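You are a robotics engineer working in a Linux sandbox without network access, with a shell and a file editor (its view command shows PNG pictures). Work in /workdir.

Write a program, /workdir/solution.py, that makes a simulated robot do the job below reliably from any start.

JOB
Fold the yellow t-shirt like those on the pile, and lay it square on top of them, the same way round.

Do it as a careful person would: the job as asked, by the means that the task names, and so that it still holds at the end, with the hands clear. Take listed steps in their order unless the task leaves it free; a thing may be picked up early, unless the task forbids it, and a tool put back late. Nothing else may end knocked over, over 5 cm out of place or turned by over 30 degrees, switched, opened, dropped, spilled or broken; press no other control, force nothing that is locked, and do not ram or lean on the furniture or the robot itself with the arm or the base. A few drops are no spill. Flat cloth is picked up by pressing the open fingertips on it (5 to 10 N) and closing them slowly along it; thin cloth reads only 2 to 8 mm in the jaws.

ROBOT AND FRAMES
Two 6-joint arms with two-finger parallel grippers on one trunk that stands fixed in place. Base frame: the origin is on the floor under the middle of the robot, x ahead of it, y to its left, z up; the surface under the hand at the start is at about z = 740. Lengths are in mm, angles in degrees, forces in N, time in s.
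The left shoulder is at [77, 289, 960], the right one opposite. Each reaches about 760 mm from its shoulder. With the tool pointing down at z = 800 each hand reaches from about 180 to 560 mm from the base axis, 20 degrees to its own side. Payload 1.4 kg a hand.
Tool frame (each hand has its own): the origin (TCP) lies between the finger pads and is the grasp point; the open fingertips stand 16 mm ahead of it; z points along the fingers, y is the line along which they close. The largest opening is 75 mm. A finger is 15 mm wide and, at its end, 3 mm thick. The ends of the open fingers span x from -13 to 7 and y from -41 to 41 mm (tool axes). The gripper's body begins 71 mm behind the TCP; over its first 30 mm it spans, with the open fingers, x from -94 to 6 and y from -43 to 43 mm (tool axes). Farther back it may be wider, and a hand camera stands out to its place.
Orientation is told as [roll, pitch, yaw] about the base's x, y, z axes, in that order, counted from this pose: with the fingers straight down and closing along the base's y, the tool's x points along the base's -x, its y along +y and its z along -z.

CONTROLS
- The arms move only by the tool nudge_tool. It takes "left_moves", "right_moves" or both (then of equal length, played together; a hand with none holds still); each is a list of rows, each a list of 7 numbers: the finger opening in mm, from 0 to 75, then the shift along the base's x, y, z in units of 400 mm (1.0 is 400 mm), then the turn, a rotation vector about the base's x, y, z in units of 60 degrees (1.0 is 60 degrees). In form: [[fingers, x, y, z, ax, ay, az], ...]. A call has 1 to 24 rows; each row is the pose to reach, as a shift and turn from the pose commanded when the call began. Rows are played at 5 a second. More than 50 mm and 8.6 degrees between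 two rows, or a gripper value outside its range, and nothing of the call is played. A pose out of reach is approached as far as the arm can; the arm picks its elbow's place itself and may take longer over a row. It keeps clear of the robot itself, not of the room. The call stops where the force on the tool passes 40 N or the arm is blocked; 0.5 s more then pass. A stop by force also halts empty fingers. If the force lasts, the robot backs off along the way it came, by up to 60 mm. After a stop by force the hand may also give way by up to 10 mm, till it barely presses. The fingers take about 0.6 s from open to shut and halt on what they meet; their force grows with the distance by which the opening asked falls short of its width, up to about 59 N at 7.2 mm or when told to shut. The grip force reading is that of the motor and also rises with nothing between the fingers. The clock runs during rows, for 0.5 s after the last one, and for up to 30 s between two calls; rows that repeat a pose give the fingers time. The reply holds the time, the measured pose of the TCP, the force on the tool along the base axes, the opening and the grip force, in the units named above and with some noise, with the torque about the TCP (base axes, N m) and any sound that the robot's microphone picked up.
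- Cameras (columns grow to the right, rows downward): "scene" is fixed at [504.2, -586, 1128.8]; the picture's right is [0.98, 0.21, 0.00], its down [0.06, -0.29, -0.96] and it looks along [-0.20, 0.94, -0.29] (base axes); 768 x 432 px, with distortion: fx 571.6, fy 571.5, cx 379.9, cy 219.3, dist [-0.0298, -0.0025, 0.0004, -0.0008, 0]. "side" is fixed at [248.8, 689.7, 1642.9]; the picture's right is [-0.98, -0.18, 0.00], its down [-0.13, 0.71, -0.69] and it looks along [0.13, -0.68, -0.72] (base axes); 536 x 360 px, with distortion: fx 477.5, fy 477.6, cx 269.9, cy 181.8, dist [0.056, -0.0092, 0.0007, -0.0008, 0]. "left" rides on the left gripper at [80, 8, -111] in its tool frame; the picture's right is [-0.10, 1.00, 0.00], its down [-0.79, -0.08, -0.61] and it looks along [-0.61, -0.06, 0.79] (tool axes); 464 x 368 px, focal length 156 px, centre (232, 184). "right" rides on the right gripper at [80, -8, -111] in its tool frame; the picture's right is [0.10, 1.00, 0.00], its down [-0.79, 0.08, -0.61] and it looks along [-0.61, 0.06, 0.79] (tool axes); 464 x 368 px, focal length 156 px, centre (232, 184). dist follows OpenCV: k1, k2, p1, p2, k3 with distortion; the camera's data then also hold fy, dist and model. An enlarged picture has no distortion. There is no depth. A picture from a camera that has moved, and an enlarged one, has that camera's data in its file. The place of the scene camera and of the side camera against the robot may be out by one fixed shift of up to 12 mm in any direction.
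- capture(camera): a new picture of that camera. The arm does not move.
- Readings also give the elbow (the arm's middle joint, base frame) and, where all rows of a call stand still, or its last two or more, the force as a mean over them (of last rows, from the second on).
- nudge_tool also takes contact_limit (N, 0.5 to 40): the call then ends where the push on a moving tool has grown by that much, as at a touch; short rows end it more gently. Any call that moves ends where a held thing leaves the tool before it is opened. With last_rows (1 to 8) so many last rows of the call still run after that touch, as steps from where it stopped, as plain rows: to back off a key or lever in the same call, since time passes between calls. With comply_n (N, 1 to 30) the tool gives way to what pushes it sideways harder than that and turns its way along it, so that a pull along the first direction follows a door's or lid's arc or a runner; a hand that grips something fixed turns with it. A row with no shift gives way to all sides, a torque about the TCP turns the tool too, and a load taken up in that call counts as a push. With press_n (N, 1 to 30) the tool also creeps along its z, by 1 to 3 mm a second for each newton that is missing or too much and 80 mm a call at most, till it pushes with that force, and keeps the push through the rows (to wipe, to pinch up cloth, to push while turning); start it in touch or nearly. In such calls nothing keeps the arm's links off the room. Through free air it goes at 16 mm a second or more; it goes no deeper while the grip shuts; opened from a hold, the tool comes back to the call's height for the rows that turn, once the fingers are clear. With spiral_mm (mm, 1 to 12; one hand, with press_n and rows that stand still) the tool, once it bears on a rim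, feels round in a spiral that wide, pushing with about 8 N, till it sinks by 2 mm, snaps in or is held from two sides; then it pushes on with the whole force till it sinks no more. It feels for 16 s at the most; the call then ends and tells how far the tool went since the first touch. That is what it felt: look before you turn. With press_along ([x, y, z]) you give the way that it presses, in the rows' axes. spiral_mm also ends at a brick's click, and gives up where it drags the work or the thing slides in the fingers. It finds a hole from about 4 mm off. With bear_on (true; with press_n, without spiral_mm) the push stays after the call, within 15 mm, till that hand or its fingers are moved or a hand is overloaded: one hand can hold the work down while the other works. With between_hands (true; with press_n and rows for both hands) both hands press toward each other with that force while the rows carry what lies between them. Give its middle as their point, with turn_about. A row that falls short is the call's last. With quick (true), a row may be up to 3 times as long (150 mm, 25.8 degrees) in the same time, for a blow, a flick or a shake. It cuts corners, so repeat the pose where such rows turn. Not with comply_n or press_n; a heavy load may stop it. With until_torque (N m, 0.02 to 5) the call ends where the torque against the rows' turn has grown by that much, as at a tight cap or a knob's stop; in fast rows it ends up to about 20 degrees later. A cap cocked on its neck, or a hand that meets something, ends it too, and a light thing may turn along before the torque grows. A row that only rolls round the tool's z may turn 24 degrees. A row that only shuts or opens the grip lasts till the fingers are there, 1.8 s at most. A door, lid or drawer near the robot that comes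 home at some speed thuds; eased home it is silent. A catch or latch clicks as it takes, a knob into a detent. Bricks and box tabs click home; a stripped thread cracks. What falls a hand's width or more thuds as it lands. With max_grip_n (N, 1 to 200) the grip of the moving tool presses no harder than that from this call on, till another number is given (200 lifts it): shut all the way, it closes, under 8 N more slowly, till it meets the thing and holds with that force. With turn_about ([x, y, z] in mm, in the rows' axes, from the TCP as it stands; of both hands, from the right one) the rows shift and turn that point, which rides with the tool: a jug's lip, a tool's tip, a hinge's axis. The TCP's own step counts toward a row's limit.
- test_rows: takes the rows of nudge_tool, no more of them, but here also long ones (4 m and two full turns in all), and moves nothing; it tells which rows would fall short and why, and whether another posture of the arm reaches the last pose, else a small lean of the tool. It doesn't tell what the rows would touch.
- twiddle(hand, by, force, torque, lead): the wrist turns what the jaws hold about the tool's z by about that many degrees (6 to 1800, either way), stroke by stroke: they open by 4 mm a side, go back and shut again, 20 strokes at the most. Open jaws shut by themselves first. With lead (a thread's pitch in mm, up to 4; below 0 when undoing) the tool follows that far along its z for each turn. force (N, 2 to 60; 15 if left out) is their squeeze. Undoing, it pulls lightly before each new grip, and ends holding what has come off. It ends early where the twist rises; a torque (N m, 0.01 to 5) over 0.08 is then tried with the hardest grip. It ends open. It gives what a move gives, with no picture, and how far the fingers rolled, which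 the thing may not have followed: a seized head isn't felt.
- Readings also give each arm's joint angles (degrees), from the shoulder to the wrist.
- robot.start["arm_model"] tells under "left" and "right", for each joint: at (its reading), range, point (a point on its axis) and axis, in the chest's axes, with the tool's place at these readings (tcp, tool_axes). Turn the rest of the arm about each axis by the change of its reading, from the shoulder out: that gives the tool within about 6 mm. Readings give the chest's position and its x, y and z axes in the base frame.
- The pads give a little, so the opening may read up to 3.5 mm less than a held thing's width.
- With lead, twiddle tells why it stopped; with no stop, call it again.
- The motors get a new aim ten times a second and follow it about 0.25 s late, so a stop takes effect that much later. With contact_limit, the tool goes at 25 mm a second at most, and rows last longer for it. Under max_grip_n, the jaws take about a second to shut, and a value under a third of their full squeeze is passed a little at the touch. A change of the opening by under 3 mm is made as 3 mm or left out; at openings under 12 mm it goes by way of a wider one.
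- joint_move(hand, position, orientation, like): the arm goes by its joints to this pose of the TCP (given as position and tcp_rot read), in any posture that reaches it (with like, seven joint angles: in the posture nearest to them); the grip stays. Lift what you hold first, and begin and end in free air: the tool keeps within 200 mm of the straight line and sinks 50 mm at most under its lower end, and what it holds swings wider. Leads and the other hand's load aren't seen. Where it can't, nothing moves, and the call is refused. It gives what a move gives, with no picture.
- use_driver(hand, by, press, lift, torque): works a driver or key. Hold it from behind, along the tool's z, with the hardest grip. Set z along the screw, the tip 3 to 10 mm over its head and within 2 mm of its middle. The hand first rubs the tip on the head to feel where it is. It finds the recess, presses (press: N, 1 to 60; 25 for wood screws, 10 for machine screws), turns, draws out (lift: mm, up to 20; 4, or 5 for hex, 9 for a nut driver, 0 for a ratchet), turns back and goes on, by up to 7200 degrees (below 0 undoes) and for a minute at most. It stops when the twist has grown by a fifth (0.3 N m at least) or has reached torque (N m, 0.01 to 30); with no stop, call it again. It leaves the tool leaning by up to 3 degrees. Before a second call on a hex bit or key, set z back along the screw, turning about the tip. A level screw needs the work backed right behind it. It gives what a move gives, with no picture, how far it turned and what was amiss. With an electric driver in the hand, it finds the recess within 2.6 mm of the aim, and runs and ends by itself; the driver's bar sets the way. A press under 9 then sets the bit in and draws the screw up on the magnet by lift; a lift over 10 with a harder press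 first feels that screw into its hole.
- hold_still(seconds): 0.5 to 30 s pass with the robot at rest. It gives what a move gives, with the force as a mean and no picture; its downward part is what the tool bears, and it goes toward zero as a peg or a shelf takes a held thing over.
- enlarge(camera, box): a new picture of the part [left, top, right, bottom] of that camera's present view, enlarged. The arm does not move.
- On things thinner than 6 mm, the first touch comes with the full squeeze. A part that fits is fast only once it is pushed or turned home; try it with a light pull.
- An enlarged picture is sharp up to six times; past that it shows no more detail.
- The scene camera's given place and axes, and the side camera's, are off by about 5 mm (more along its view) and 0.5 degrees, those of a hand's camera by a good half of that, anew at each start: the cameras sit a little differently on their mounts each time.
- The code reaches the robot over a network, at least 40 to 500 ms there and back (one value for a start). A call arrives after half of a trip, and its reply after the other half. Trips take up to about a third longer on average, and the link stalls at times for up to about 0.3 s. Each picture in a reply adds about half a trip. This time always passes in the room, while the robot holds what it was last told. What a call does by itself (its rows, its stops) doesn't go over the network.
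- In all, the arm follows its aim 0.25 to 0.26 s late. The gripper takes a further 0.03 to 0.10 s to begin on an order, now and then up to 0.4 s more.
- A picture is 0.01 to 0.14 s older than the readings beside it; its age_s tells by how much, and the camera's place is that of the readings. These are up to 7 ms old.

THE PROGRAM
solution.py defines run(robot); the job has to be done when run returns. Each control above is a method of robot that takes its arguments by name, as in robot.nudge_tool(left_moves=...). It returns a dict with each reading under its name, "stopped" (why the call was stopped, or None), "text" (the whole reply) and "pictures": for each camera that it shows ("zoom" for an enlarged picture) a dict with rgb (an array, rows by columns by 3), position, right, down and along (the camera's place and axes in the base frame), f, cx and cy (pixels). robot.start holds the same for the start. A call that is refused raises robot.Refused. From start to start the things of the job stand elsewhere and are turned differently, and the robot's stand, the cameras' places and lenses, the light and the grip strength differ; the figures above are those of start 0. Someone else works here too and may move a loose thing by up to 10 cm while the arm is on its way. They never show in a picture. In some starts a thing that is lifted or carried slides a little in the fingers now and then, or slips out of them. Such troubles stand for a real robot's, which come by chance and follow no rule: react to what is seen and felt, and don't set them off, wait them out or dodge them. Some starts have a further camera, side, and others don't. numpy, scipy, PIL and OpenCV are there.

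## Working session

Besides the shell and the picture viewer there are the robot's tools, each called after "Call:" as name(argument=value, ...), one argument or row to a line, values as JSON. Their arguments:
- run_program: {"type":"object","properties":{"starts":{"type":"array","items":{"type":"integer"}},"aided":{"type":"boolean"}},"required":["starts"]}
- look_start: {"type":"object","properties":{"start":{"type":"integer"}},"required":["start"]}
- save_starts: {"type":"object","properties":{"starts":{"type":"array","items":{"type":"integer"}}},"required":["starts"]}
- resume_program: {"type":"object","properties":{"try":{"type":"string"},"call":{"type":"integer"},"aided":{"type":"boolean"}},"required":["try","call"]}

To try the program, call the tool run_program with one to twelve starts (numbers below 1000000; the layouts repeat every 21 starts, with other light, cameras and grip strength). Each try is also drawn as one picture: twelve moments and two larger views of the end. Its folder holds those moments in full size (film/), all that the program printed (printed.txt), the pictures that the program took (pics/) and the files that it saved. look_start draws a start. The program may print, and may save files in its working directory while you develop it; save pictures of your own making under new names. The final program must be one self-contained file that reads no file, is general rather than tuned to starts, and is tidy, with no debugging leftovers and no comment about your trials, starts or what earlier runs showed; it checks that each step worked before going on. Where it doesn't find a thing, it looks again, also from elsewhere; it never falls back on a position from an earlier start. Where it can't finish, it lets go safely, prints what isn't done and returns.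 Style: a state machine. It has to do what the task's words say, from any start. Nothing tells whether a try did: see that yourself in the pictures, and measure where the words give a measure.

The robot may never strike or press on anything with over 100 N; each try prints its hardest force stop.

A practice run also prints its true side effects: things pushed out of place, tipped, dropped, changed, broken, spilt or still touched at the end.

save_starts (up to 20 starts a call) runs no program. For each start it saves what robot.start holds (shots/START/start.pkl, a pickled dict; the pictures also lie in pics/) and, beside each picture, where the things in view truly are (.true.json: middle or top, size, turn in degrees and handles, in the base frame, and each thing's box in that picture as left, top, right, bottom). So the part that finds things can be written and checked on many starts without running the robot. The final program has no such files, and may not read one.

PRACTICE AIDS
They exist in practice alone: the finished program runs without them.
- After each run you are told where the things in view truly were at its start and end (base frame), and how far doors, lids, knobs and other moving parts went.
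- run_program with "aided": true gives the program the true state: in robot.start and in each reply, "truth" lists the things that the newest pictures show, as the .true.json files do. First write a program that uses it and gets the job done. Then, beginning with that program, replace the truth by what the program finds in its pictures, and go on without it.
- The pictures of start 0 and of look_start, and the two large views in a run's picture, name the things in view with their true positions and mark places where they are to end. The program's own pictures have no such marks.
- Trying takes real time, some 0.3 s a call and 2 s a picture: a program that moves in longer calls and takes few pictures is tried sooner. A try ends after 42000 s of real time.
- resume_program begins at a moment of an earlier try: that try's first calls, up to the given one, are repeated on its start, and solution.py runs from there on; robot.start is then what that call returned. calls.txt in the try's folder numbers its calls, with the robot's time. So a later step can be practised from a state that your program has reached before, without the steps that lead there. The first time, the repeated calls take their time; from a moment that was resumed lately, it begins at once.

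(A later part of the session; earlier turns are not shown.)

```bash
cd /workdir; sed -n 420,1100p solution.py | head -c 29000
```

```text
            rows, cols = np.nonzero(np.diff(self.yellow, axis=right))
            a, b = self.tint[rows, cols], self.tint[rows + down, cols + right]
            good = ((a > 0.5) != (b > 0.5)) & ~self.dark[rows, cols] & ~self.dark[rows + down, cols + right]
            rows, cols, part = rows[good], cols[good], (0.5 - a[good]) / (b - a)[good]
            points.append(np.column_stack([cols + part * right, rows + part * down] + [-s[rows, cols] for s in slopes]))
        return np.hsplit(np.vstack(points), 2)

    def places(self, pattern, x, pixels):
        """Pixels in the pattern's frame; x holds that frame, the camera's turn and shift, and the edges' blur."""
        return Frame(x[:2], x[2]).local(self.ground(self.camera(x[3:9]), pixels, pattern.height))

    def edges_near(self, pattern, x, gate):
        local = self.places(pattern, x, self.edges)
        close = np.flatnonzero((np.abs(pattern.distance(local)) < gate) & pattern.keeps_shape(local))
        return close[::len(close) // 250 + 1]

    def misfit(self, pattern, x, gate):
        """For each edge point near the pattern: its weighted miss in pixels, and how that changes with x."""
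        close = self.edges_near(pattern, x, gate)
        pixels, outward = self.edges[close], self.outward[close]
        miss, *beside = (pattern.distance(self.places(pattern, x, pixels + d)) for d in ([0, 0], [0.3, 0], [0, 0.3]))
        rise = (np.array(beside) - miss).T / 0.3
        per_pixel = np.maximum(np.linalg.norm(rise, axis=1), 0.7)
        alike = (rise * outward).sum(1) > 0.6 * per_pixel * np.linalg.norm(outward, axis=1)
        weight = 0.6 * alike / np.sqrt(1 + (miss / np.maximum(gate / 5, 0.5 * per_pixel)) ** 2)
        slopes = [(pattern.distance(self.places(pattern, x + d, pixels)) - miss) / 0.02 for d in 0.02 * np.eye(9, 10)]
        return (np.array([miss - x[9] * per_pixel, *slopes, -per_pixel]) * weight / per_pixel).T

    def agreement(self, pattern, x):
        misses = pattern.distance(self.places(pattern, x, self.edges[self.edges_near(pattern, x, 25)]))
        return np.mean(np.abs(misses) < 5) if len(misses) > 60 else 0.0


def grid(first, second):
    return np.dstack(np.meshgrid(first, second, indexing="ij"))


class Eyes:
    """Finds the shapes in the hand cameras' pictures and learns how far each arm is off its readings."""

    CELL = 6.0
    TABLE_GRID = grid(np.arange(0, 1000, CELL), np.arange(-850, 750, CELL))
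    USUAL_ERRORS = [0.35, 0.35, 0.35, 2, 2, 2, 0.3, 0.3, 0.1, 2.3, 2.3, 2]  # joints, turn and shift of the camera

    def __init__(self):
        self.errors, self.certainty = np.zeros((2, 12)), np.diag(1 / np.tile(self.USUAL_ERRORS, 2))

    def camera(self, view):
        return view.camera(view.effects @ self.errors[HANDS.index(view.hand)])

    def search(self, views, pattern, guess=None, covered=None):
        """The pose at which the pattern suits any one of the pictures best, and how well (1 at most)."""
        reach = np.ceil((pattern.radius + 30) / self.CELL)
        cells = grid(*2 * [np.arange(-reach, reach + 1) * self.CELL])
        maps = [v.evidence(self.camera(v), self.TABLE_GRID, pattern.height) for v in views]
        if covered is not None:
            maps = [np.where(covered(self.TABLE_GRID), np.minimum(m, 0), m) for m in maps]
        best = None, -1.0
        for heading in np.arange(-180, 180, 8) if guess is None else guess.heading + np.arange(-48, 49, 4):
            stencil = pattern.expected(Frame(np.zeros(2), heading).local(cells).reshape(-1, 2))
            stencil = (stencil / np.abs(stencil).sum()).reshape(cells.shape[:2]).astype(np.float32)
            for evidence in maps:
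                scores = cv2.filter2D(evidence, -1, stencil, borderType=cv2.BORDER_CONSTANT)
                if scores.max() > best[1]:
                    best = Frame(self.TABLE_GRID.reshape(-1, 2)[scores.argmax()], float(heading)), scores.max()
        return best

    def fit(self, views, pattern, frame):
        """Fits the pattern to the cloth's edges; returns its pose and the best picture's share of edges that agree."""
        own = np.tile([0.3, 0.3, 0.3, 1.5, 1.5, 1 + pattern.height / 6, 0.4], len(views))
        prior = block_diag(np.eye(3) / 100, self.certainty, np.diag(1 / own))
        x = start = np.r_[frame.origin, frame.heading, self.errors.ravel(), 0 * own]
        maps = np.zeros((len(views), 10, len(x)))
        for i, view in enumerate(views):
            maps[i, :3, :3] = np.eye(3)
            maps[i, 3:9, 3:27] = np.kron(np.eye(2)[HANDS.index(view.hand)], view.effects)
            maps[i, 3:, 27 + 7 * i:34 + 7 * i] = np.eye(7)
        for gate in (40, 35, 30, 25, 18, 12, 8, 8):
            misfits = [view.misfit(pattern, m @ x, gate) for view, m in zip(views, maps)]
            slopes = np.vstack([prior] + [misfit[:, 1:] @ m for misfit, m in zip(misfits, maps)])
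            misses = np.concatenate([prior @ (x - start)] + [misfit[:, 0] for misfit in misfits])
            x = x - np.linalg.lstsq(slopes, misses, rcond=None)[0]
        agreement = max(view.agreement(pattern, m @ x) for view, m in zip(views, maps))
        if pattern is FLAT and agreement > pattern.enough:
            spread = np.linalg.inv(slopes.T @ slopes)[3:27, 3:27]
            self.errors, self.certainty = x[3:27].reshape(2, 12), np.linalg.cholesky(np.linalg.inv(spread)).T
        return Frame(x[:2], wrap(x[2])), agreement

    def overhang(self, view, frame):
        """How far yellow cloth stands out beyond a pile that lies at this frame."""
        cells = grid(*2 * [np.arange(-200.0, 201.0, 2.0)])
        yellow = view.evidence(self.camera(view), frame.at(cells[..., 0], cells[..., 1]), STACK.height) > 0
        return (np.abs(cells) - PILE_HALF).max(-1)[ndimage.binary_opening(yellow, iterations=2)].max(initial=-99)


# ------------------------------------------------------------ hand postures

class Unfinished(Exception):
    """The job cannot go on."""


def usable(hand, pose):
    """Whether the hand can take this pose well clear of its joint limits and of the trunk."""
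    return joint_room(hand, pose.tip, pose.rot) >= 5 and crossbar_gap(body_balls(hand, pose.tip, pose.rot)) > 29


def crowding(poses):
    """How much too near the hands are to a joint limit, to the trunk or to each other; 0 if they are clear."""
    balls = [body_balls(h, p.tip, p.rot) for h, p in poses.items()]
    margins = [joint_room(h, p.tip, p.rot) + 5 for h, p in poses.items()] + [crossbar_gap(b) - 20 for b in balls]
    return -np.minimum(margins + [arms_gap(*balls) - 22], 0).sum()


def reaching(hand, tip, rot, gap, push=0.0):
    return Pose(tip, in_reach(hand, tip, rot), gap, push)


def raised(hand, pose, height):
    return reaching(hand, pose.tip + height * UP, pose.rot, pose.gap)


def level(hand, tip, yaw, gap, forward=0.0):
    """The reachable pose nearest to this yaw and lean that has both fingertips equally low."""
    options = [(turn, more) for turn in range(-48, 49, 4) for more in range(0, 45, 4)]
    for turn, more in sorted(options, key=lambda o: 2 * o[0] ** 2 + o[1] ** 2):
        if joint_room(hand, tip, facing(yaw + turn, forward + more)) >= 4:
            return Pose(tip, facing(yaw + turn, forward + more), gap)
    raise Unfinished("the cloth is out of reach")


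def overlooking(hand, xy, swing=0.0):
    """A pose from which the hand's camera looks down on a place."""
    yaw = heading_of(xy - SHOULDER[hand][:2]) + swing
    return reaching(hand, above(xy - 25 * axes(yaw)[0], 260), facing(yaw), 75.0)


# ------------------------------------------------------- pushing the pile

PUSH_SIDES = 0.0, 90.0, 180.0, 270.0, 315.0  # directions from the pile's heading
PUSH_HEIGHT = 7.0
PUSH_LEAN = 4.0  # trailing fingertips may brush the table without wedging
PILE_CORNERS = PILE_HALF * np.array([[1, 1], [1, -1], [-1, -1], [-1, 1]])


@dataclass(frozen=True)
class Push:
    """A push square to one side of the pile, or astride a corner, which takes it along an arc."""
    start: Frame
    direction: float
    chord: float
    turn: float

    def frame(self, t):
        way = axes(self.start.heading + self.direction + self.turn * t / 2)[0]
        part = t * np.sinc(self.turn * t / 360) / np.sinc(self.turn / 360)
        return Frame(self.start.origin + way * self.chord * part, self.start.heading + self.turn * t)

    def pose(self, t, back=0.0):
        """The straight edges of the right hand's fingers against both shirts of the pile; None if out of reach."""
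        side = Frame(self.frame(t).origin, self.frame(t).heading + self.direction)
        corners = side.local(self.frame(t).at(*PILE_CORNERS.T))
        ahead, left = corners[corners[:, 0].argmin()]
        if self.direction % 90:
            place = side.at(ahead + 30 - back, left)
        else:
            place = side.at(ahead - 7 - back, np.clip(-100 * self.turn / self.chord, -35, 35))
        poses = (Pose(above(place, PUSH_HEIGHT + back / 6), facing(side.heading + 180, lean), 75.0)
                 for lean in (PUSH_LEAN, 7) + (11, 15) * (back > 0))
        return next((pose for pose in poses if usable("right", pose)), None)

    def path(self, bounds, steps):
        """Poses from before the touch to after it; None if out of reach, or if the pile would leave its bounds."""
        if np.any([self.frame(t).at(*PILE_CORNERS.T) < bounds for t in (0.35, 0.7, 1)]):
            return None
        stations = [(0, 56 if self.direction % 90 else 40)] + [(t, 0) for t in np.linspace(0, 1, steps + 1)] + [(1, 22)]
        poses = list(takewhile(bool, (self.pose(t, back) for t, back in stations)))
        return poses if len(poses) == len(stations) else None


def shortest(direction, turn):
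    """The shortest push that turns the pile so far without the fingers slipping."""
    return np.maximum(20, np.abs(np.radians(turn)) * np.where(direction % 90 > 0, 160, 115))


def how_far(distance, turn):
    """A distance and a turn as one figure, in which a centimetre counts as much as five degrees."""
    return np.hypot(distance / 10, turn / 5)


def push_pairs(start, goal, within):
    """Ways that end so near the goal after one or two pushes, the best first."""
    side1, side2, turn1, chord1, short = (g.ravel() for g in np.meshgrid(
        PUSH_SIDES, PUSH_SIDES, np.arange(-80, 81, 8.0), np.r_[0.0, 20:330:10], [0, -6, 6, -11, 11, -20, 20]))
    single = (side1 == 0) & (turn1 == 0) & (chord1 == 0)
    turn2 = wrap(goal.heading - start.heading) - turn1 - short
    rest = goal.origin - start.origin - (axes(start.heading + side1 + turn1 / 2)[0] * chord1).T
    way2 = axes(start.heading + turn1 + side2 + turn2 / 2)[0].T
    chord2 = np.maximum((rest * way2).sum(1), shortest(side2, turn2))
    miss = how_far(np.linalg.norm(rest - way2 * chord2[:, None], axis=1), short)
    cost = miss + 1.5 * ~single + (chord1 + chord2) / 200
    possible = (miss < within) & (single | (chord1 >= shortest(side1, turn1))) & (np.abs(turn2) <= 80)
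    for i in np.flatnonzero(possible)[np.argsort(cost[possible])]:
        first = Push(start, side1[i], chord1[i], turn1[i])
        last = Push(first.frame(1), side2[i], chord2[i], turn2[i])
        yield [last] if single[i] else [first, last]


def bounds_for(pile, home):
    """The least x and y for the pile's corners, which keep it clear of the trunk and on the table."""
    return np.array([min(185, home.at(*PILE_CORNERS.T)[:, 0].min() - 15),
                     min(-470, home.origin[1] - 175, pile.at(*PILE_CORNERS.T)[:, 1].min())])


def push_home(pile, home, within, spare=0.0):
    """The first push of the best way that the hand can make, with reach to spare for the second, and its path.

    The way ends a little short of the pile's home, because too far is hard to mend.
    """
    bounds, possible = bounds_for(pile, home), {}
    for first, *others in islice(push_pairs(pile, home.toward(FOLDING_PLACE, 0.04), within), 6000):
        key = first.direction, first.chord, first.turn
        if key not in possible:
            possible[key] = first.path(bounds, 2)
        others += [replace(push, start=Frame(push.start.origin + [spare, 0], push.start.heading)) for push in others]
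        if possible[key] and all(push.path(bounds, 2) for push in others) and (path := first.path(bounds, 8)):
            return first, path
    return None


def push_round(pile, home):
    """A push after which two more take the pile home, or else the one that brings it nearest, and its path."""
    def remaining(push):
        end = push.frame(1)
        return how_far(np.linalg.norm(home.origin - end.origin), wrap(home.heading - end.heading))

    pushes = [Push(pile, side, chord, turn) for side in PUSH_SIDES for chord in (45, 70, 90, 140, 200)
              for turn in range(-64, 65, 8) if chord >= shortest(side, turn)]
    paths = ((push, push.path(bounds_for(pile, home), 8)) for push in sorted(pushes, key=remaining))
    options = list(islice(((push, path) for push, path in paths if path), 30))
    leading_home = ((push, path) for push, path in options if push_home(push.frame(1), home, 1.8))
    return next(chain(leading_home, options), None)


# ------------------------------------------------------------------ folding

HALVING_PLACE = Frame(np.array([428.0, 243.0]), -52.0)   # where the fold line is laid, collar ahead
FOLDING_PLACE = Frame(np.array([443.0, -189.0]), -70.0)  # where both hands reach all of the pile
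PILE_TOP = 42.0
HALVING_GRIP = 145.0
INWARD = {"left": 0.0, "right": 16.0}
GRIP_MIDDLE, GRIP_SPREAD, SIDE_GRIP = -24.0, 68.0, -88.0
APART = {"left": 36.0, "right": 15.0}
MOST_ROLL = 52.0
TWIST = 4.5  # makes up for the collar end, which spreads to the right when it is let go
# The hands' way over the pile as (ahead, left, height, lean): down to the left spreads the shirt's left side on it,
# down to the right folds the front over that.
LAY_DOWN = (6, -35, 346, 25), (6, -88, 335, 25), (6, 5, 248, 23), (2, 98, 162, 22)
FOLD_OVER = (1, 71, 151, 18), (0, 8, 99, 15), (-1, -45, 44, 15), (-2, -81, 12, 15)
LIFT_OFF = (0, -40, 90, 15), (3, -5, 200, 20), (6, -15, 300, 25)
CREASES = (-5, -25), (30, -48), (-38, -42)  # (ahead, left) on the pile, like the places that are patted
PATS = (-10, 5), (15, -25), (55, -52), (-15, -62), (-68, -50), (-72, 52), (-5, 55), (62, 52), (20, -10)
UNDER_WRIST = 13.0  # the lean at which dragging fingertips cannot wedge


def middle_grips(shirt):
    """Where the open shirt is pinched: on its fold line, near either side."""
    return {h: level(h, above(shirt.at(0, SIDE[h] * HALVING_GRIP), 2), shirt.heading + 90, 40.0, INWARD[h] * 1.4)
            for h in HANDS}


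def side_grips(halved):
    """Where the halved shirt is pinched: at either end of the line that becomes its right edge."""
    tips = {h: above(halved.at(GRIP_MIDDLE - SIDE[h] * GRIP_SPREAD, SIDE_GRIP), 4) for h in HANDS}
    return {h: level(h, tips[h], halved.heading + yaw, 56.0, APART[h]) for h, yaw in zip(HANDS, (0, 180))}


def astride(line, spread, height, lean, inward=1.0):
    """Both hands on the fold line of the open shirt, closed, leaning toward its collar."""
    return {h: reaching(h, above(line.at(0, SIDE[h] * spread), height),
                        leaned(facing(line.heading + 90, INWARD[h] * inward), axes(line.heading)[0], lean), 0.0)
            for h in HANDS}


def face_to_face(line, spread, height, lean):
    """Both hands along a line, the left one behind; it rolls about the line for reach, which leaves the cloth flat."""
    def pose(hand, angle):
        rot = leaned(facing(line.heading + 90 - SIDE[hand] * 90, APART[hand]), axes(line.heading)[1], angle)
        return above(line.at(-SIDE[hand] * spread, 0), height), rot

    rolls = (angle for angle in np.arange(lean, MOST_ROLL, 3) if joint_room("left", *pose("left", angle)) > 5)
    return {h: reaching(h, *pose(h, angle), 0.0) for h, angle in zip(HANDS, (next(rolls, MOST_ROLL), lean))}


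def halving(shirt, spread):
    """Lifts the shirt by its middle, turns it and sets it down backward, so that the hem ends under the collar."""
    top = HALVING_PLACE.shifted(270)
    lift = [(shirt, height, 0) for height in (40, 130, 245)]
    swing = [(shirt.toward(top, t), 248, 15 * t) for t in (0.25, 0.5, 0.75, 1)]
    lay = [(HALVING_PLACE.shifted(ahead), height, lean, ahead / 230)
           for ahead, height, lean in ((230, 205, 22), (120, 110, 22), (30, 35, 14), (0, 12, 8))]
    return [[astride(line, spread, *posture) for line, *posture in leg] for leg in (lift, swing, lay)]


def hoisting(line, spread):
    """Lifts the halved shirt by its right side till it hangs free."""
    return [face_to_face(line.shifted(0, left), spread, height, lean)
            for left, height, lean in ((12, 40, 0), (37, 130, 5), (47, 230, 12), (52, 355, 25))]


def bringing(line, pile, spread):
    """Takes the hanging shirt over the pile."""
    ahead, left, height, lean = LAY_DOWN[0]
    start, over = line.shifted(0, 52), pile.shifted(GRIP_MIDDLE + ahead, left)
    return [face_to_face(start.toward(over, t), spread, PILE_TOP + height, lean) for t in (0.15, 0.5, 0.8)]


def over_pile(pile, spread, stations):
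    """Both hands at stations that are given in the pile's frame."""
    heading = pile.heading + TWIST
    return [face_to_face(Frame(pile.at(GRIP_MIDDLE + ahead, left), heading), spread, PILE_TOP + height, lean)
            for ahead, left, height, lean in stations]


def touching(pile, spot, yaw, gaps):
    """Fingertips that come straight down on the folded shirt, go through these openings there and rise again."""
    stations = [(height, push, gaps[0]) for height, push in ((65, 0), (25, 0), (8, 0), (7, 4), (7, 4))]
    stations += [(7, 3.5, gap) for gap in gaps[1:]] + [(25, 0, gaps[-1]), (65, 0, gaps[-1])]
    return [replace(level("right", above(pile.at(*spot), PILE_TOP + height), pile.heading + yaw, gap, 8), push=push)
            for height, push, gap in stations]


def smoothing(pile):
    """Opens the fingers astride the creases that the grips leave, then pats the shirt from its middle outward."""
    stretches = [pose for spot in CREASES for pose in touching(pile, spot, 140, (52, 59, 65, 72, 72, 72))]
    return stretches + [pose for spot in PATS for pose in touching(pile, spot, 90, (45, 45))]


def drawing(start, goal):
    """Open fingertips in the middle of the pile's top."""
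    turn = wrap(goal.heading - start.heading)
    tips = {t: above(start.toward(goal, t).origin, PILE_TOP) for t in np.linspace(0, 1, 7)}
    return [{"right": level("right", tip, turn * (t - 0.5), 75.0, UNDER_WRIST)} for t, tip in tips.items()]


def turning(start, goal):
    """Closed fingertips far apart on the pile's top."""
    def pose(hand, t):
        line = Frame(start.toward(goal, t).origin, 90 + wrap(goal.heading - start.heading) * (t - 0.5))
        tip = above(line.at(SIDE[hand] * 76, 0), PILE_TOP)
        rot = facing(heading_of(tip - SHOULDER[hand]), UNDER_WRIST)
        return reaching(hand, tip, leaned(rot, line.origin - tip[:2], 12), 0.0)

    return [{h: pose(h, t) for h in HANDS} for t in np.linspace(0, 1, 7)]


def sliding(pile):
    """The hands' paths for the next move of the bare pile toward the folding place, and where it takes the pile."""
    distance = np.linalg.norm(pile.origin - FOLDING_PLACE.origin)
    if distance < 50:
        return by_hand(turning(pile, FOLDING_PLACE)), FOLDING_PLACE
    most = np.degrees(distance / 200)
    goal = Frame(FOLDING_PLACE.origin, pile.heading + np.clip(wrap(FOLDING_PLACE.heading - pile.heading), -most, most))
    return by_hand(drawing(pile, goal)), goal


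# ---------------------------------------------------------- ways in free air

def route(hand, start, goal, height):
    """Up to the height, across by the joints and down to the goal."""
    ends = [raised(hand, p, max(TABLE + height - p.tip[2], 0)) for p in (start, goal)]
    first, last = (joints_for(hand, p.tip, p.rot) for p in ends)
    return [Pose(*links(hand, first + (last - first) * t)[3:], start.gap + (goal.gap - start.gap) * t)
            for t in np.linspace(0, 1, 7)] + [goal]


def ways(poses, goals, height):
    """Ways for the hands to their goals, the plainest first: together or in turn, low or higher."""
    for lift in (0, 60, 120):
        routes = {h: route(h, poses[h], goal, height + lift) for h, goal in goals.items()}
        yield [routes]
        for order in permutations(routes):
            yield [{h: routes[h]} for h in order]


def best_way(poses, goals, height):
    """The plainest way that is free, or else the least crowded one."""
    best = np.inf, None
    for way in ways(poses, goals, height):
        now, cost = dict(poses), 0.0
        for routes in way:
            for station in zip(*routes.values()):
                now.update(zip(routes, station))
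                cost += crowding(now)
        if cost == 0:
            return way
        best = min(best, (cost, way), key=lambda option: option[0])
    return best[1]


def by_hand(stations):
    return {h: [station[h] for station in stations] for h in stations[0]}


# ----------------------------------------------------------------- the job

class Job:
    """Each state does one step, checks it and returns the next state."""

    PARKED = {h: Pose(above([330, SIDE[h] * 330], 240), facing(0), 75.0) for h in HANDS}

    def __init__(self, robot):
        self.robot, self.arms, self.eyes = robot, Arms(robot), Eyes()
        self.shirt = self.halved = self.pile = self.home = None
        self.laid = False
        self.trail, self.attempts, self.undone = [], Counter(), []

    def run(self):
        state = self.survey
        while state:
            try:
                state = state()
            except (Halted, Unfinished, self.robot.Refused) as trouble:
                state = self.recover(state, trouble)
        for step in self.undone:
            print("Not done:", step)

    def recover(self, state, trouble):
        """Sets down what is held and frees the hands; then tries the step anew, or gives it up and tidies."""
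        with suppress(Halted, self.robot.Refused):
            self.set_down()
        with suppress(Halted, self.robot.Refused):
            self.let_go([h for h in HANDS if self.arms.pose[h].tip[2] < TABLE + 120], 30)
        self.attempts["recover"] += 1
        if not isinstance(trouble, Unfinished) and self.attempts["recover"] <= 6:
            if state == self.fold_onto_pile:
                return self.smooth if self.laid else self.check_halved
            return self.survey if state == self.halve else state
        self.undone.append(f"{state.__name__.replace('_', ' ')} ({trouble})")
        if state == self.park:
            return None
        return self.return_pile if self.home and state != self.return_pile else self.park

    def attempt(self, step, most):
        self.attempts[step] += 1
        if self.attempts[step] > most:
            raise Unfinished(f"could not {step}")
        return self.attempts[step]

    # ---- seeing

    def view(self, hand, reply):
        return View(hand, reply["pictures"][hand], self.arms.read(hand))

    def look(self, *hands):
        return [self.view(hand, self.robot.capture(camera=hand)) for hand in hands]

    def locate(self, pattern, views, guess=None, covered=None):
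        """The pattern's pose in these pictures, or None."""
        frame, score = self.eyes.search(views, pattern, guess, covered)
        if score < 0.25:
            return None
        frame, agreement = self.eyes.fit(views, pattern, frame)
        self.arms.offsets = dict(zip(HANDS, self.eyes.errors[:, :6]))
        return frame if agreement > pattern.enough else None

    def find(self, pattern, hand, guess, covered=None):
        """Looks down on the thing, and from other places if it is not where it was expected; gives pose and picture."""
        for shift, swing in (([0, 0], 0), ([0, 0], 30), ([-60, -90], 0), ([-60, 90], 0)):
            self.travel({**self.PARKED, hand: overlooking(hand, guess.origin + shift, swing)})
            views = self.look(hand)
            frame = self.locate(pattern, views, guess, covered)
            if frame:
                return frame, views
        raise Unfinished(f"could not find the {pattern.name}")

    def find_pile(self):
        self.pile, views = self.find(STACK if self.laid else PILE, "right", self.pile, self.under_halved)
        return views

    def find_halved(self):
        self.halved, views = self.find(HALVED, "left", self.halved, self.under_pile)
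        return views

    def under_halved(self, places):
        return HALVED.covers(self.halved, places) & (not self.laid)

    def under_pile(self, places):
        return STACK.covers(self.pile, places)

    # ---- moving

    def travel(self, goals, height=130.0):
        """Takes the hands to their goals through free air, one after the other if they would meet."""
        goals = {h: goal for h, goal in goals.items() if not self.arms.pose[h].same_as(goal)}
        for routes in best_way(self.arms.pose, goals, height) if goals else []:
            self.arms.move(routes, step=45, turn=7.5, hold=1)

    def near_down(self, goals):
        """Lowers the fingertips to just above the goals; returns the shifts that make up for their misses."""
        self.arms.move({h: replace(p, tip=p.tip + 16 * UP) for h, p in goals.items()}, step=22, hold=1)
        return {h: (self.arms.pose[h].tip - self.arms.tip(h)) * 0.8 for h in goals}

    def press(self, goals, push):
        """Sets the fingertips on the goals and leans on them."""
        miss = self.near_down(goals)
        self.arms.move({h: [replace(p, tip=p.tip + miss[h] + height * UP, push=push * part)
                            for height, part in ((8, 0), (0, 0), (0, 0.5), (0, 1))] for h, p in goals.items()}, hold=1)

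    def pinch(self, goals, least):
        """Gathers the cloth between the fingers; a hand that gets too little tries again, else both let go."""
        for push, wider in ((7, 0), (9, 10), (10, 18)):
            self.press({h: replace(p, gap=p.gap + wider) for h, p in goals.items()}, push)
            self.arms.move({h: self.arms.change(h, gap=0) for h in goals})
            self.arms.move({h: self.arms.change(h, push=0) for h in goals}, hold=1)
            goals = {h: p for h, p in goals.items() if self.arms.opening(h) < least[h]}
            if not goals:
                return True
            self.let_go(goals, 30)
        self.let_go(HANDS, 30)
        return False

    def let_go(self, hands, gap):
        self.trail = []
        self.arms.move({h: self.arms.change(h, gap=max(gap, self.arms.pose[h].gap)) for h in hands})
        back = {h: self.arms.change(h, 5 * UP - 25 * self.arms.pose[h].rot[:, 2], push=0) for h in hands}
        self.arms.move({h: [back[h], raised(h, back[h], 35)] for h in hands}, step=25)

    def spread(self):
        """Half the distance between the hands that keeps the held cloth taut."""
        return np.linalg.norm(self.arms.tip("left") - self.arms.tip("right")) / 2 + 4

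    def carry(self, stations, step):
        """Takes the held cloth through the stations, going on after one stop, and checks that both hands have it."""
        self.trail = (self.trail or [dict(self.arms.pose)]) + stations
        try:
            self.arms.move(by_hand(stations), step=step)
        except Halted:
            self.arms.move(by_hand(stations[min(self.nearest(stations) + 1, len(stations) - 1):]), step=step * 0.7)
        if min(map(self.arms.opening, HANDS)) < 1.2:
            raise Halted("the shirt slipped out of a hand")

    def nearest(self, stations):
        return int(np.argmin([np.linalg.norm(station["left"].tip - self.arms.tip("left")) for station in stations]))

    def set_down(self):
        """Takes held cloth back the way it came."""
        if self.trail:
            self.arms.move(by_hand(self.trail[self.nearest(self.trail)::-1]), step=22)
            self.let_go(HANDS, 26)

    # ---- states

    def survey(self):
        """Finds the open shirt and the pile, from another place each time."""
        count = self.attempt("find the open shirt and the pile", 4)
        views = [self.view(h, self.robot.start) for h in HANDS] if count == 1 else []
        ahead, left = [(380, 40), (340, -100), (400, 120), (380, 0)][count - 1]
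        self.travel({h: reaching(h, above([ahead, left + SIDE[h] * 120], 290), facing(0, 12), 75.0) for h in HANDS})
        views += self.look(*HANDS)
        self.shirt = self.locate(FLAT, views)
        if self.shirt is None:
            return self.survey
        pile, score = self.eyes.search(views, PILE, None, lambda places: FLAT.covers(self.shirt, places))
        self.pile = pile if score > 0.45 else self.pile
        return self.grip_shirt if self.pile else self.survey

    def grip_shirt(self):
        """Looks again from close by and pinches the shirt on its fold line."""
        self.attempt("pick up the shirt", 5)
        expected = self.shirt
        self.travel({h: raised(h, p, 55) for h, p in middle_grip
```

View /workdir/dev/t.png

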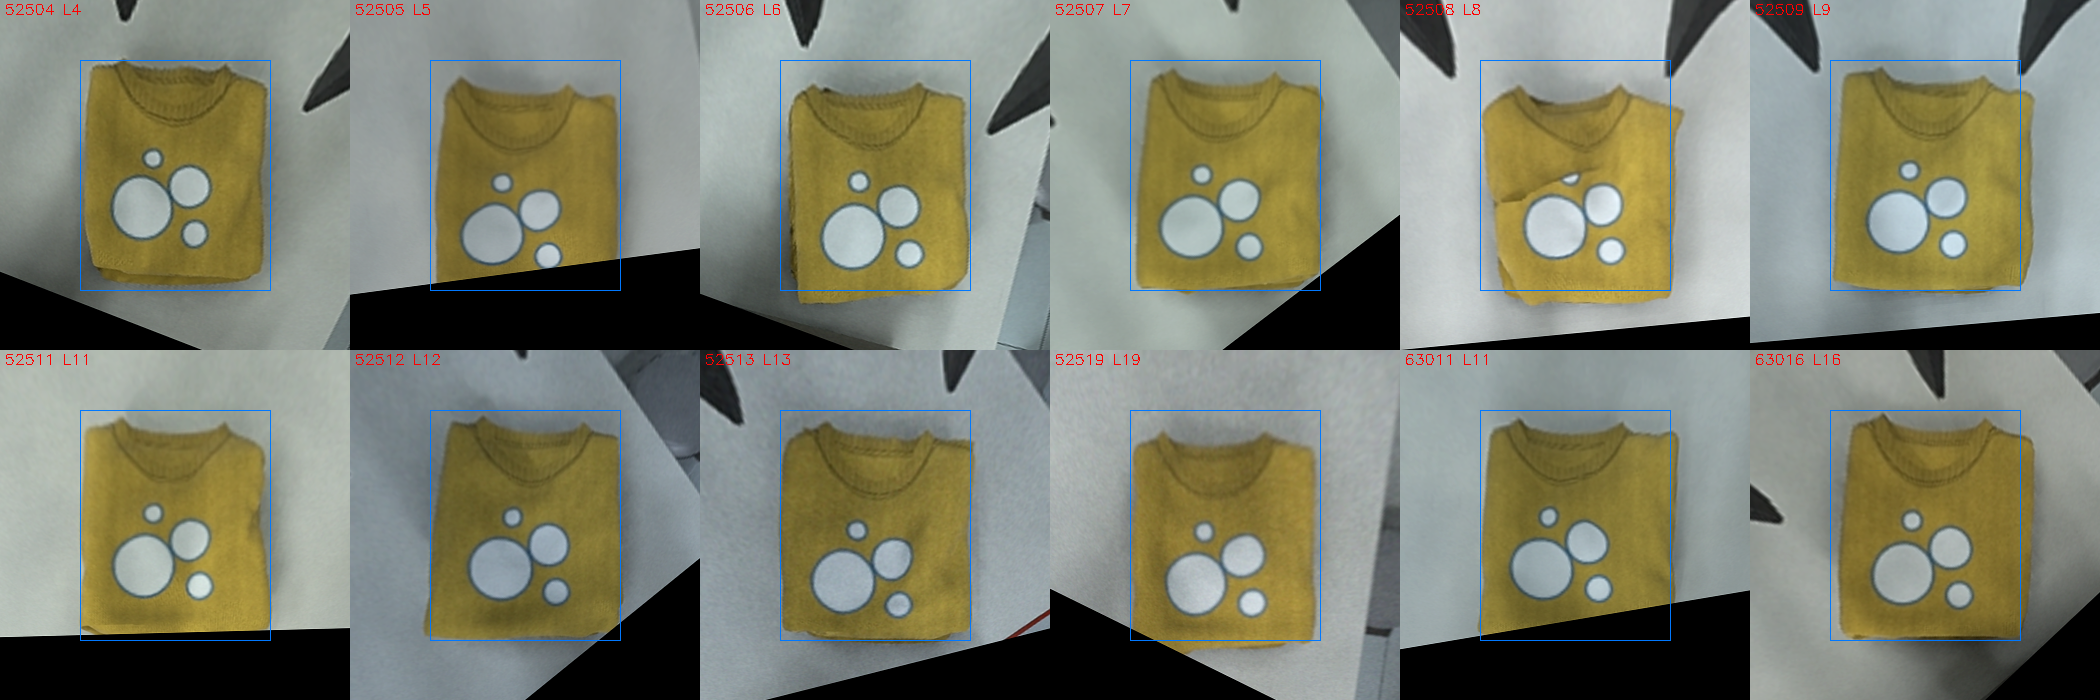

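```bash
cd /workdir; sed -n '/def grip_shirt/,$p' solution.py; for n in 52511 52509 63016; do echo == $n; ls runs/045_start$n; grep -n -i -B2 -A3 "stop" runs/045_start$n/calls.txt | cut -c1-250; done
```

```text
    def grip_shirt(self):
        """Looks again from close by and pinches the shirt on its fold line."""
        self.attempt("pick up the shirt", 5)
        expected = self.shirt
        self.travel({h: raised(h, p, 55) for h, p in middle_grips(expected).items()})
        self.shirt = self.locate(FLAT, self.look(*HANDS), expected)
        if self.shirt is None:
            return self.survey
        if not self.shirt.near(expected, 20, 5):
            return self.grip_shirt
        return self.halve if self.pinch(middle_grips(self.shirt), {"left": 2.0, "right": 2.0}) else self.grip_shirt

    def halve(self):
        """Lays the shirt down folded across, with its lower half underneath."""
        for stations, step in zip(halving(self.shirt, self.spread()), (25, 22, 18)):
            self.carry(stations, step)
        self.let_go(HANDS, 26)
        self.halved = HALVING_PLACE.shifted(HALF_LENGTH - 8)
        return self.check_halved

    def check_halved(self):
        """Goes on only if the shirt shows the outline and the print of a halved one."""
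        self.find_halved()
        return self.draw_pile

    def draw_pile(self):
        """Slides the pile by its top till both hands reach all of it, and notes where it stood."""
        self.find_pile()
        if self.pile.near(FOLDING_PLACE, 22, 9):
            return self.grip_halved
        self.attempt("bring the pile within reach of both hands", 6)
        paths, goal = sliding(self.pile)
        self.travel({h: raised(h, path[0], 60) for h, path in paths.items()})
        seen = self.locate(PILE, self.look("right"), self.pile, self.under_halved)
        if seen and not seen.near(self.pile, 20, 8):
            return self.draw_pile
        self.home = self.home or self.pile
        self.press({h: path[0] for h, path in paths.items()}, 6)
        self.pile = self.pile.toward(goal, 0.5)
        pressing = {h: [replace(p, push=6) for p in path[1:]] for h, path in paths.items()}
        self.arms.move(pressing, step=18, turn=4, hold=1)
        self.pile = goal
        self.arms.move({h: [path[-1], raised(h, path[-1], 50)] for h, path in paths.items()}, step=25)
        return self.draw_pile

    def grip_halved(self):
        """Pinches all layers of the halved shirt on the line that becomes its right edge."""
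        self.attempt("pick up the halved shirt", 5)
        overview = self.find_halved()
        self.travel({h: raised(h, p, 50) for h, p in side_grips(self.halved).items()})
        seen = self.locate(HALVED, overview + self.look(*HANDS), self.halved, self.under_pile)
        if seen is None or not seen.near(self.halved, 25, 8):
            return self.grip_halved
        self.halved = seen
        return self.fold_onto_pile if self.pinch(side_grips(seen), {"left": 3.0, "right": 3.7}) else self.grip_halved

    def fold_onto_pile(self):
        """Lays the shirt twice: the first time shakes its layers into line."""
        line, spread = self.halved.shifted(GRIP_MIDDLE, SIDE_GRIP), self.spread()
        self.carry(hoisting(line, spread), 28)
        self.carry(bringing(line, self.pile, spread), 25)
        for stations, step in ((LAY_DOWN, 22), (FOLD_OVER, 20), (LIFT_OFF, 25), (LAY_DOWN, 22), (FOLD_OVER, 16)):
            self.carry(over_pile(self.pile, spread, stations), step)
        self.laid = True
        self.let_go(HANDS, 24)
        return self.smooth

    def smooth(self):
        """Stretches and pats the creases out of the folded shirt."""
        path = smoothing(self.pile)
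        self.travel({"left": self.PARKED["left"], "right": path[0]})
        self.arms.move({"right": path}, step=25, hold=1)
        return self.inspect

    def inspect(self):
        """Checks that the print lies flat in the middle of the pile and that no cloth hangs over."""
        pile = self.pile
        views = self.find_pile()
        shirt, agreement = self.eyes.fit(views, PRINT, self.pile)
        if agreement > PRINT.enough and shirt.near(pile, 30, 12) and self.eyes.overhang(views[0], pile) <= 25:
            return self.return_pile if self.home else self.park
        self.attempt("lay the shirt neat and square on the pile", 1)
        self.pile = pile
        return self.smooth

    def return_pile(self):
        """Pushes the pile back by its sides, looking after each push, till it is where it stood."""
        self.find_pile()
        pushes = min(self.attempts["push the pile back"], 4)
        if self.pile.near(self.home, 22 + 4 * pushes, 14 + 2 * pushes):
            return self.park
        found = push_home(self.pile, self.home, 2.6, spare=20) or push_home(self.pile, self.home, 2.6)
        if not found and self.pile.near(self.home, 38, 22):
            return self.park
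        self.attempt("push the pile back", 9)
        found = found or push_round(self.pile, self.home)
        if not found:
            raise Unfinished("found no way to push the pile back")
        push, path = found
        self.travel({"right": raised("right", path[0], 85)})
        miss = self.near_down({"right": path[0]})["right"]
        path = [replace(p, tip=p.tip + miss * (k < 2)) for k, p in enumerate(path)]
        self.pile = push.frame(0.5)
        self.arms.move({"right": path[:-1]}, step=20, turn=6, hold=1)
        self.pile = push.frame(1)
        self.arms.move({"right": [path[-1], raised("right", path[-1], 85)]}, step=30)
        return self.return_pile

    def park(self):
        """Takes the hands clear."""
        self.travel(self.PARKED)


def run(robot):
    Job(robot).run()
== 52511
calls.txt
film
film.png
pics
pre.pkl
printed.txt
solution.py
== 52509
calls.txt
film
film.png
pics
pre.pkl
printed.txt
solution.py
== 63016
calls.txt
film
film.png
pics
pre.pkl
printed.txt
solution.py
```

```bash
cd /workdir; cat dev/seq.py; for n in 52511 52509 63016; do echo == $n; cut -c1-170 runs/045_start$n/calls.txt | tail -60; done | head -150
```

```text
import sys,glob,json,cv2,numpy as np
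rows=[]
for a in sys.argv[1:]:
    d='/workdir/runs/'+a; last=int(sorted(glob.glob(d+'/pics/*_left.png'))[-1].split('/')[-1][:3]); row=[]
    for f in [f for f in sorted(glob.glob(d+'/pics/*_right.png')) if int(f.split('/')[-1][:3])>last+2][1:]:
        p=json.load(open(f[:-3]+'json')); im=cv2.imread(f); A=np.column_stack([p['right'],p['down'],p['along']]); c=np.array(p['position'])
        def warp(o,r,s):
            X,Y=np.meshgrid(o[0]+np.arange(r,-r,-s),o[1]+np.arange(r,-r,-s),indexing='ij'); L=(np.dstack([X,Y,X*0+800])-c)@A
            return cv2.remap(im,(np.array([p['cx'],p['cy']])+p['f']*L[...,:2]/np.maximum(L[...,2:],1)).astype(np.float32),None,cv2.INTER_CUBIC),X,Y
        w,X,Y=warp(c,400,4.); b,g,r=[w[...,i].astype(int) for i in range(3)]; m=(np.minimum(r,1.2*g)-b)>0.42*w.max(-1)+6
        row.append(np.clip(warp([X[m].mean(),Y[m].mean()],160,1.)[0]*1.3,0,255).astype(np.uint8))
    rows.append(np.hstack(row))
w=max(r.shape[1] for r in rows); cv2.imwrite('/workdir/dev/t.png',np.vstack([np.pad(r,((0,0),(0,w-r.shape[1]),(0,0))) for r in rows]))
== 52511
39 88.2 s capture
40 88.4 s capture
41 90.9 s nudge_tool
42 92.6 s nudge_tool
43 98.2 s nudge_tool
44 99.1 s nudge_tool
45 103.7 s nudge_tool
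46 107.3 s nudge_tool
47 112.1 s nudge_tool
48 115.8 s nudge_tool
49 119.7 s nudge_tool
50 124.2 s nudge_tool
51 128.5 s nudge_tool
52 129.9 s nudge_tool
53 131.4 s nudge_tool
54 136.4 s nudge_tool
55 143.4 s nudge_tool
56 149.0 s nudge_tool
57 154.3 s nudge_tool
58 159.7 s nudge_tool
59 165.1 s nudge_tool
60 170.4 s nudge_tool
61 175.8 s nudge_tool
62 177.0 s nudge_tool
63 179.5 s nudge_tool
64 179.5 s capture
65 182.5 s nudge_tool
66 182.5 s capture
67 189.2 s nudge_tool
68 190.8 s nudge_tool
69 192.3 s nudge_tool
70 193.1 s nudge_tool
71 194.5 s nudge_tool
72 198.4 s nudge_tool
73 198.5 s capture
74 205.5 s nudge_tool
75 207.1 s nudge_tool
76 210.4 s nudge_tool
77 211.8 s nudge_tool
78 216.8 s nudge_tool
79 216.8 s capture
80 222.8 s nudge_tool
81 224.4 s nudge_tool
82 229.4 s nudge_tool
83 230.8 s nudge_tool
84 235.8 s nudge_tool
85 235.8 s capture
86 241.3 s nudge_tool
87 242.5 s nudge_tool
88 243.3 s nudge_tool
89 244.7 s nudge_tool
90 249.9 s nudge_tool
91 250.0 s capture
92 255.7 s nudge_tool
93 257.3 s nudge_tool
94 260.6 s nudge_tool
95 262.0 s nudge_tool
96 266.9 s nudge_tool
97 267.0 s capture
98 269.8 s nudge_tool
== 52509
41 90.1 s nudge_tool
42 94.3 s nudge_tool
43 94.4 s capture
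44 97.5 s nudge_tool
45 97.6 s capture
46 103.8 s nudge_tool
47 104.0 s capture
48 104.2 s capture
49 106.3 s nudge_tool
50 108.1 s nudge_tool
51 113.7 s nudge_tool
52 114.8 s nudge_tool
53 119.2 s nudge_tool
54 122.9 s nudge_tool
55 128.1 s nudge_tool
56 131.8 s nudge_tool
57 135.7 s nudge_tool
58 140.3 s nudge_tool
59 144.7 s nudge_tool
60 150.3 s nudge_tool
61 151.9 s nudge_tool
62 156.4 s nudge_tool
63 163.4 s nudge_tool
64 169.9 s nudge_tool
65 175.3 s nudge_tool
66 180.8 s nudge_tool
67 186.2 s nudge_tool
68 191.6 s nudge_tool
69 197.1 s nudge_tool
70 198.1 s nudge_tool
71 200.6 s nudge_tool
72 200.7 s capture
73 203.7 s nudge_tool
74 203.8 s capture
75 208.2 s nudge_tool
76 209.9 s nudge_tool
77 213.2 s nudge_tool
78 214.7 s nudge_tool
79 218.5 s nudge_tool
80 218.6 s capture
81 222.8 s nudge_tool
82 224.4 s nudge_tool
83 226.0 s nudge_tool
84 226.9 s nudge_tool
85 228.3 s nudge_tool
86 232.3 s nudge_tool
87 232.4 s capture
88 237.9 s nudge_tool
89 239.6 s nudge_tool
90 242.9 s nudge_tool
91 244.4 s nudge_tool
92 249.4 s nudge_tool
93 249.5 s capture
94 252.7 s nudge_tool
95 254.3 s nudge_tool
96 257.5 s nudge_tool
97 259.0 s nudge_tool
98 264.0 s nudge_tool
99 264.1 s capture
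100 267.0 s nudge_tool
== 63016
27 69.5 s capture
28 74.9 s nudge_tool
29 75.4 s capture
30 77.6 s nudge_tool
31 79.6 s nudge_tool
32 82.1 s nudge_tool
33 83.9 s nudge_tool
34 88.5 s nudge_tool
35 88.9 s capture
36 92.5 s nudge_tool
37 92.9 s capture
38 99.7 s nudge_tool
39 100.2 s capture
40 100.8 s capture
41 103.4 s nudge_tool
42 106.1 s nudge_tool
43 112.2 s nudge_tool
44 113.5 s nudge_tool
45 118.2 s nudge_tool
46 122.2 s nudge_tool
47 127.4 s nudge_tool
48 131.4 s nudge_tool
49 135.6 s nudge_tool
50 140.7 s nudge_tool
51 145.5 s nudge_tool
52 151.5 s nudge_tool
53 153.4 s nudge_tool
```

View /workdir/runs/045_start52508/film.png

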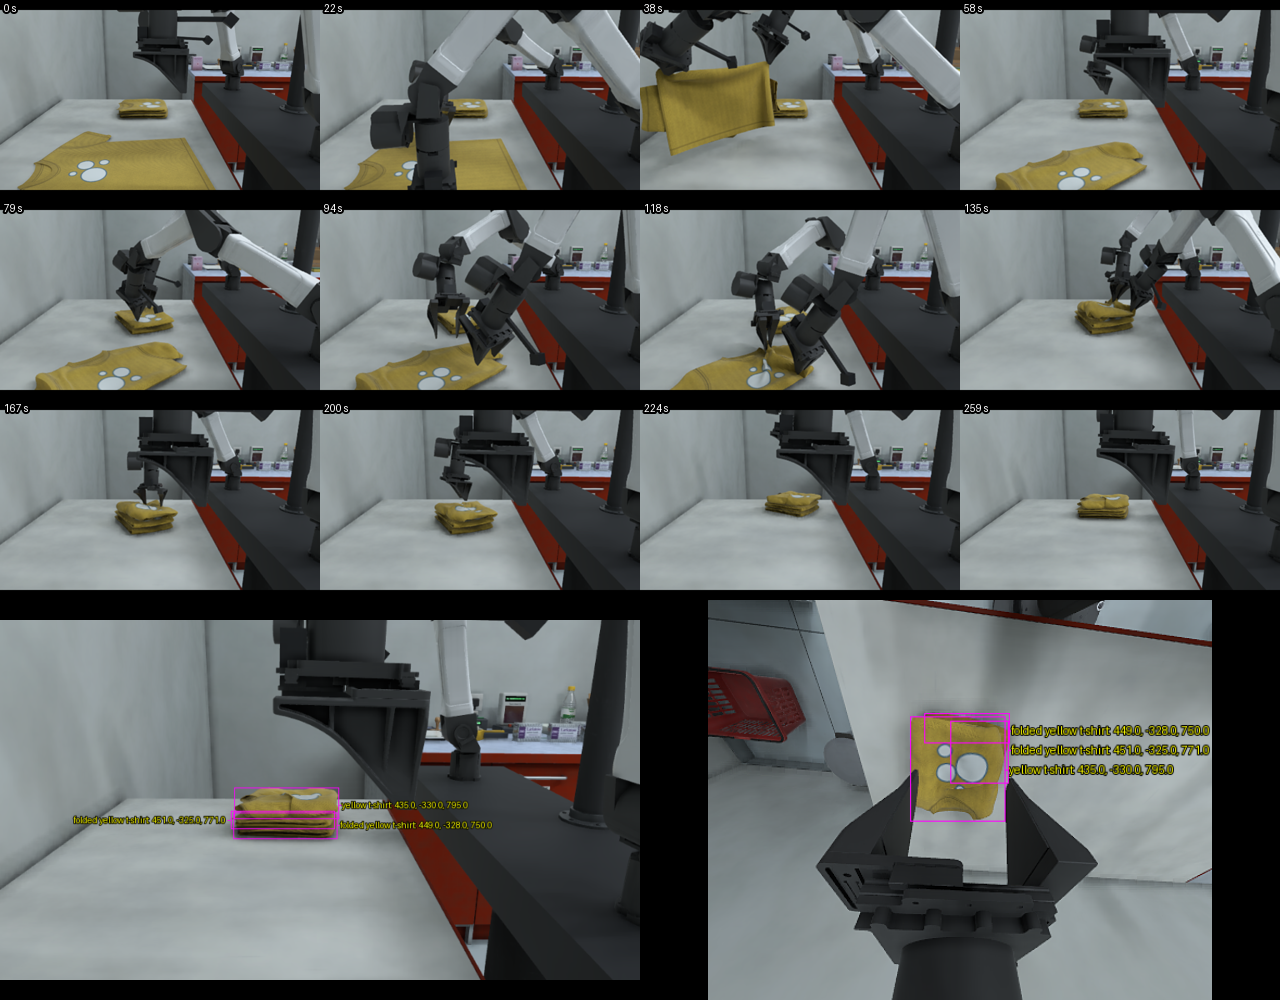

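```bash
cd /workdir; python3 dev/seq.py 045_start52508 045_start52511 045_start52509 045_start63016; tail -36 runs/045_start63016/calls.txt; ls runs/045_start52508/pics | grep png | tr '\n' ' '
```

```text
51 145.5 s nudge_tool
52 151.5 s nudge_tool
53 153.4 s nudge_tool
54 158.8 s nudge_tool
55 166.1 s nudge_tool
56 172.8 s nudge_tool
57 178.5 s nudge_tool
58 184.4 s nudge_tool
59 190.2 s nudge_tool
60 196.0 s nudge_tool
61 201.8 s nudge_tool
62 203.2 s nudge_tool
63 206.1 s nudge_tool
64 206.6 s capture
65 210.0 s nudge_tool
66 210.4 s capture
67 215.0 s nudge_tool
68 217.1 s nudge_tool
69 219.0 s nudge_tool
70 220.2 s nudge_tool
71 222.2 s nudge_tool
72 226.5 s nudge_tool
73 226.9 s capture
74 231.6 s nudge_tool
75 233.5 s nudge_tool
76 237.2 s nudge_tool
77 239.1 s nudge_tool
78 243.2 s nudge_tool
79 243.7 s capture
80 247.2 s nudge_tool
81 249.3 s nudge_tool
82 253.1 s nudge_tool
83 254.9 s nudge_tool
84 258.9 s nudge_tool
85 259.4 s capture
86 262.8 s nudge_tool
000_left.png 000_right.png 000_scene.png 000_side.png 002_left.png 003_right.png 006_left.png 007_right.png 030_left.png 032_right.png 035_right.png 042_right.png 045_right.png 053_right.png 055_left.png 058_left.png 059_right.png 100_right.png 102_right.png 110_right.png 117_right.png 124_right.png 
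```

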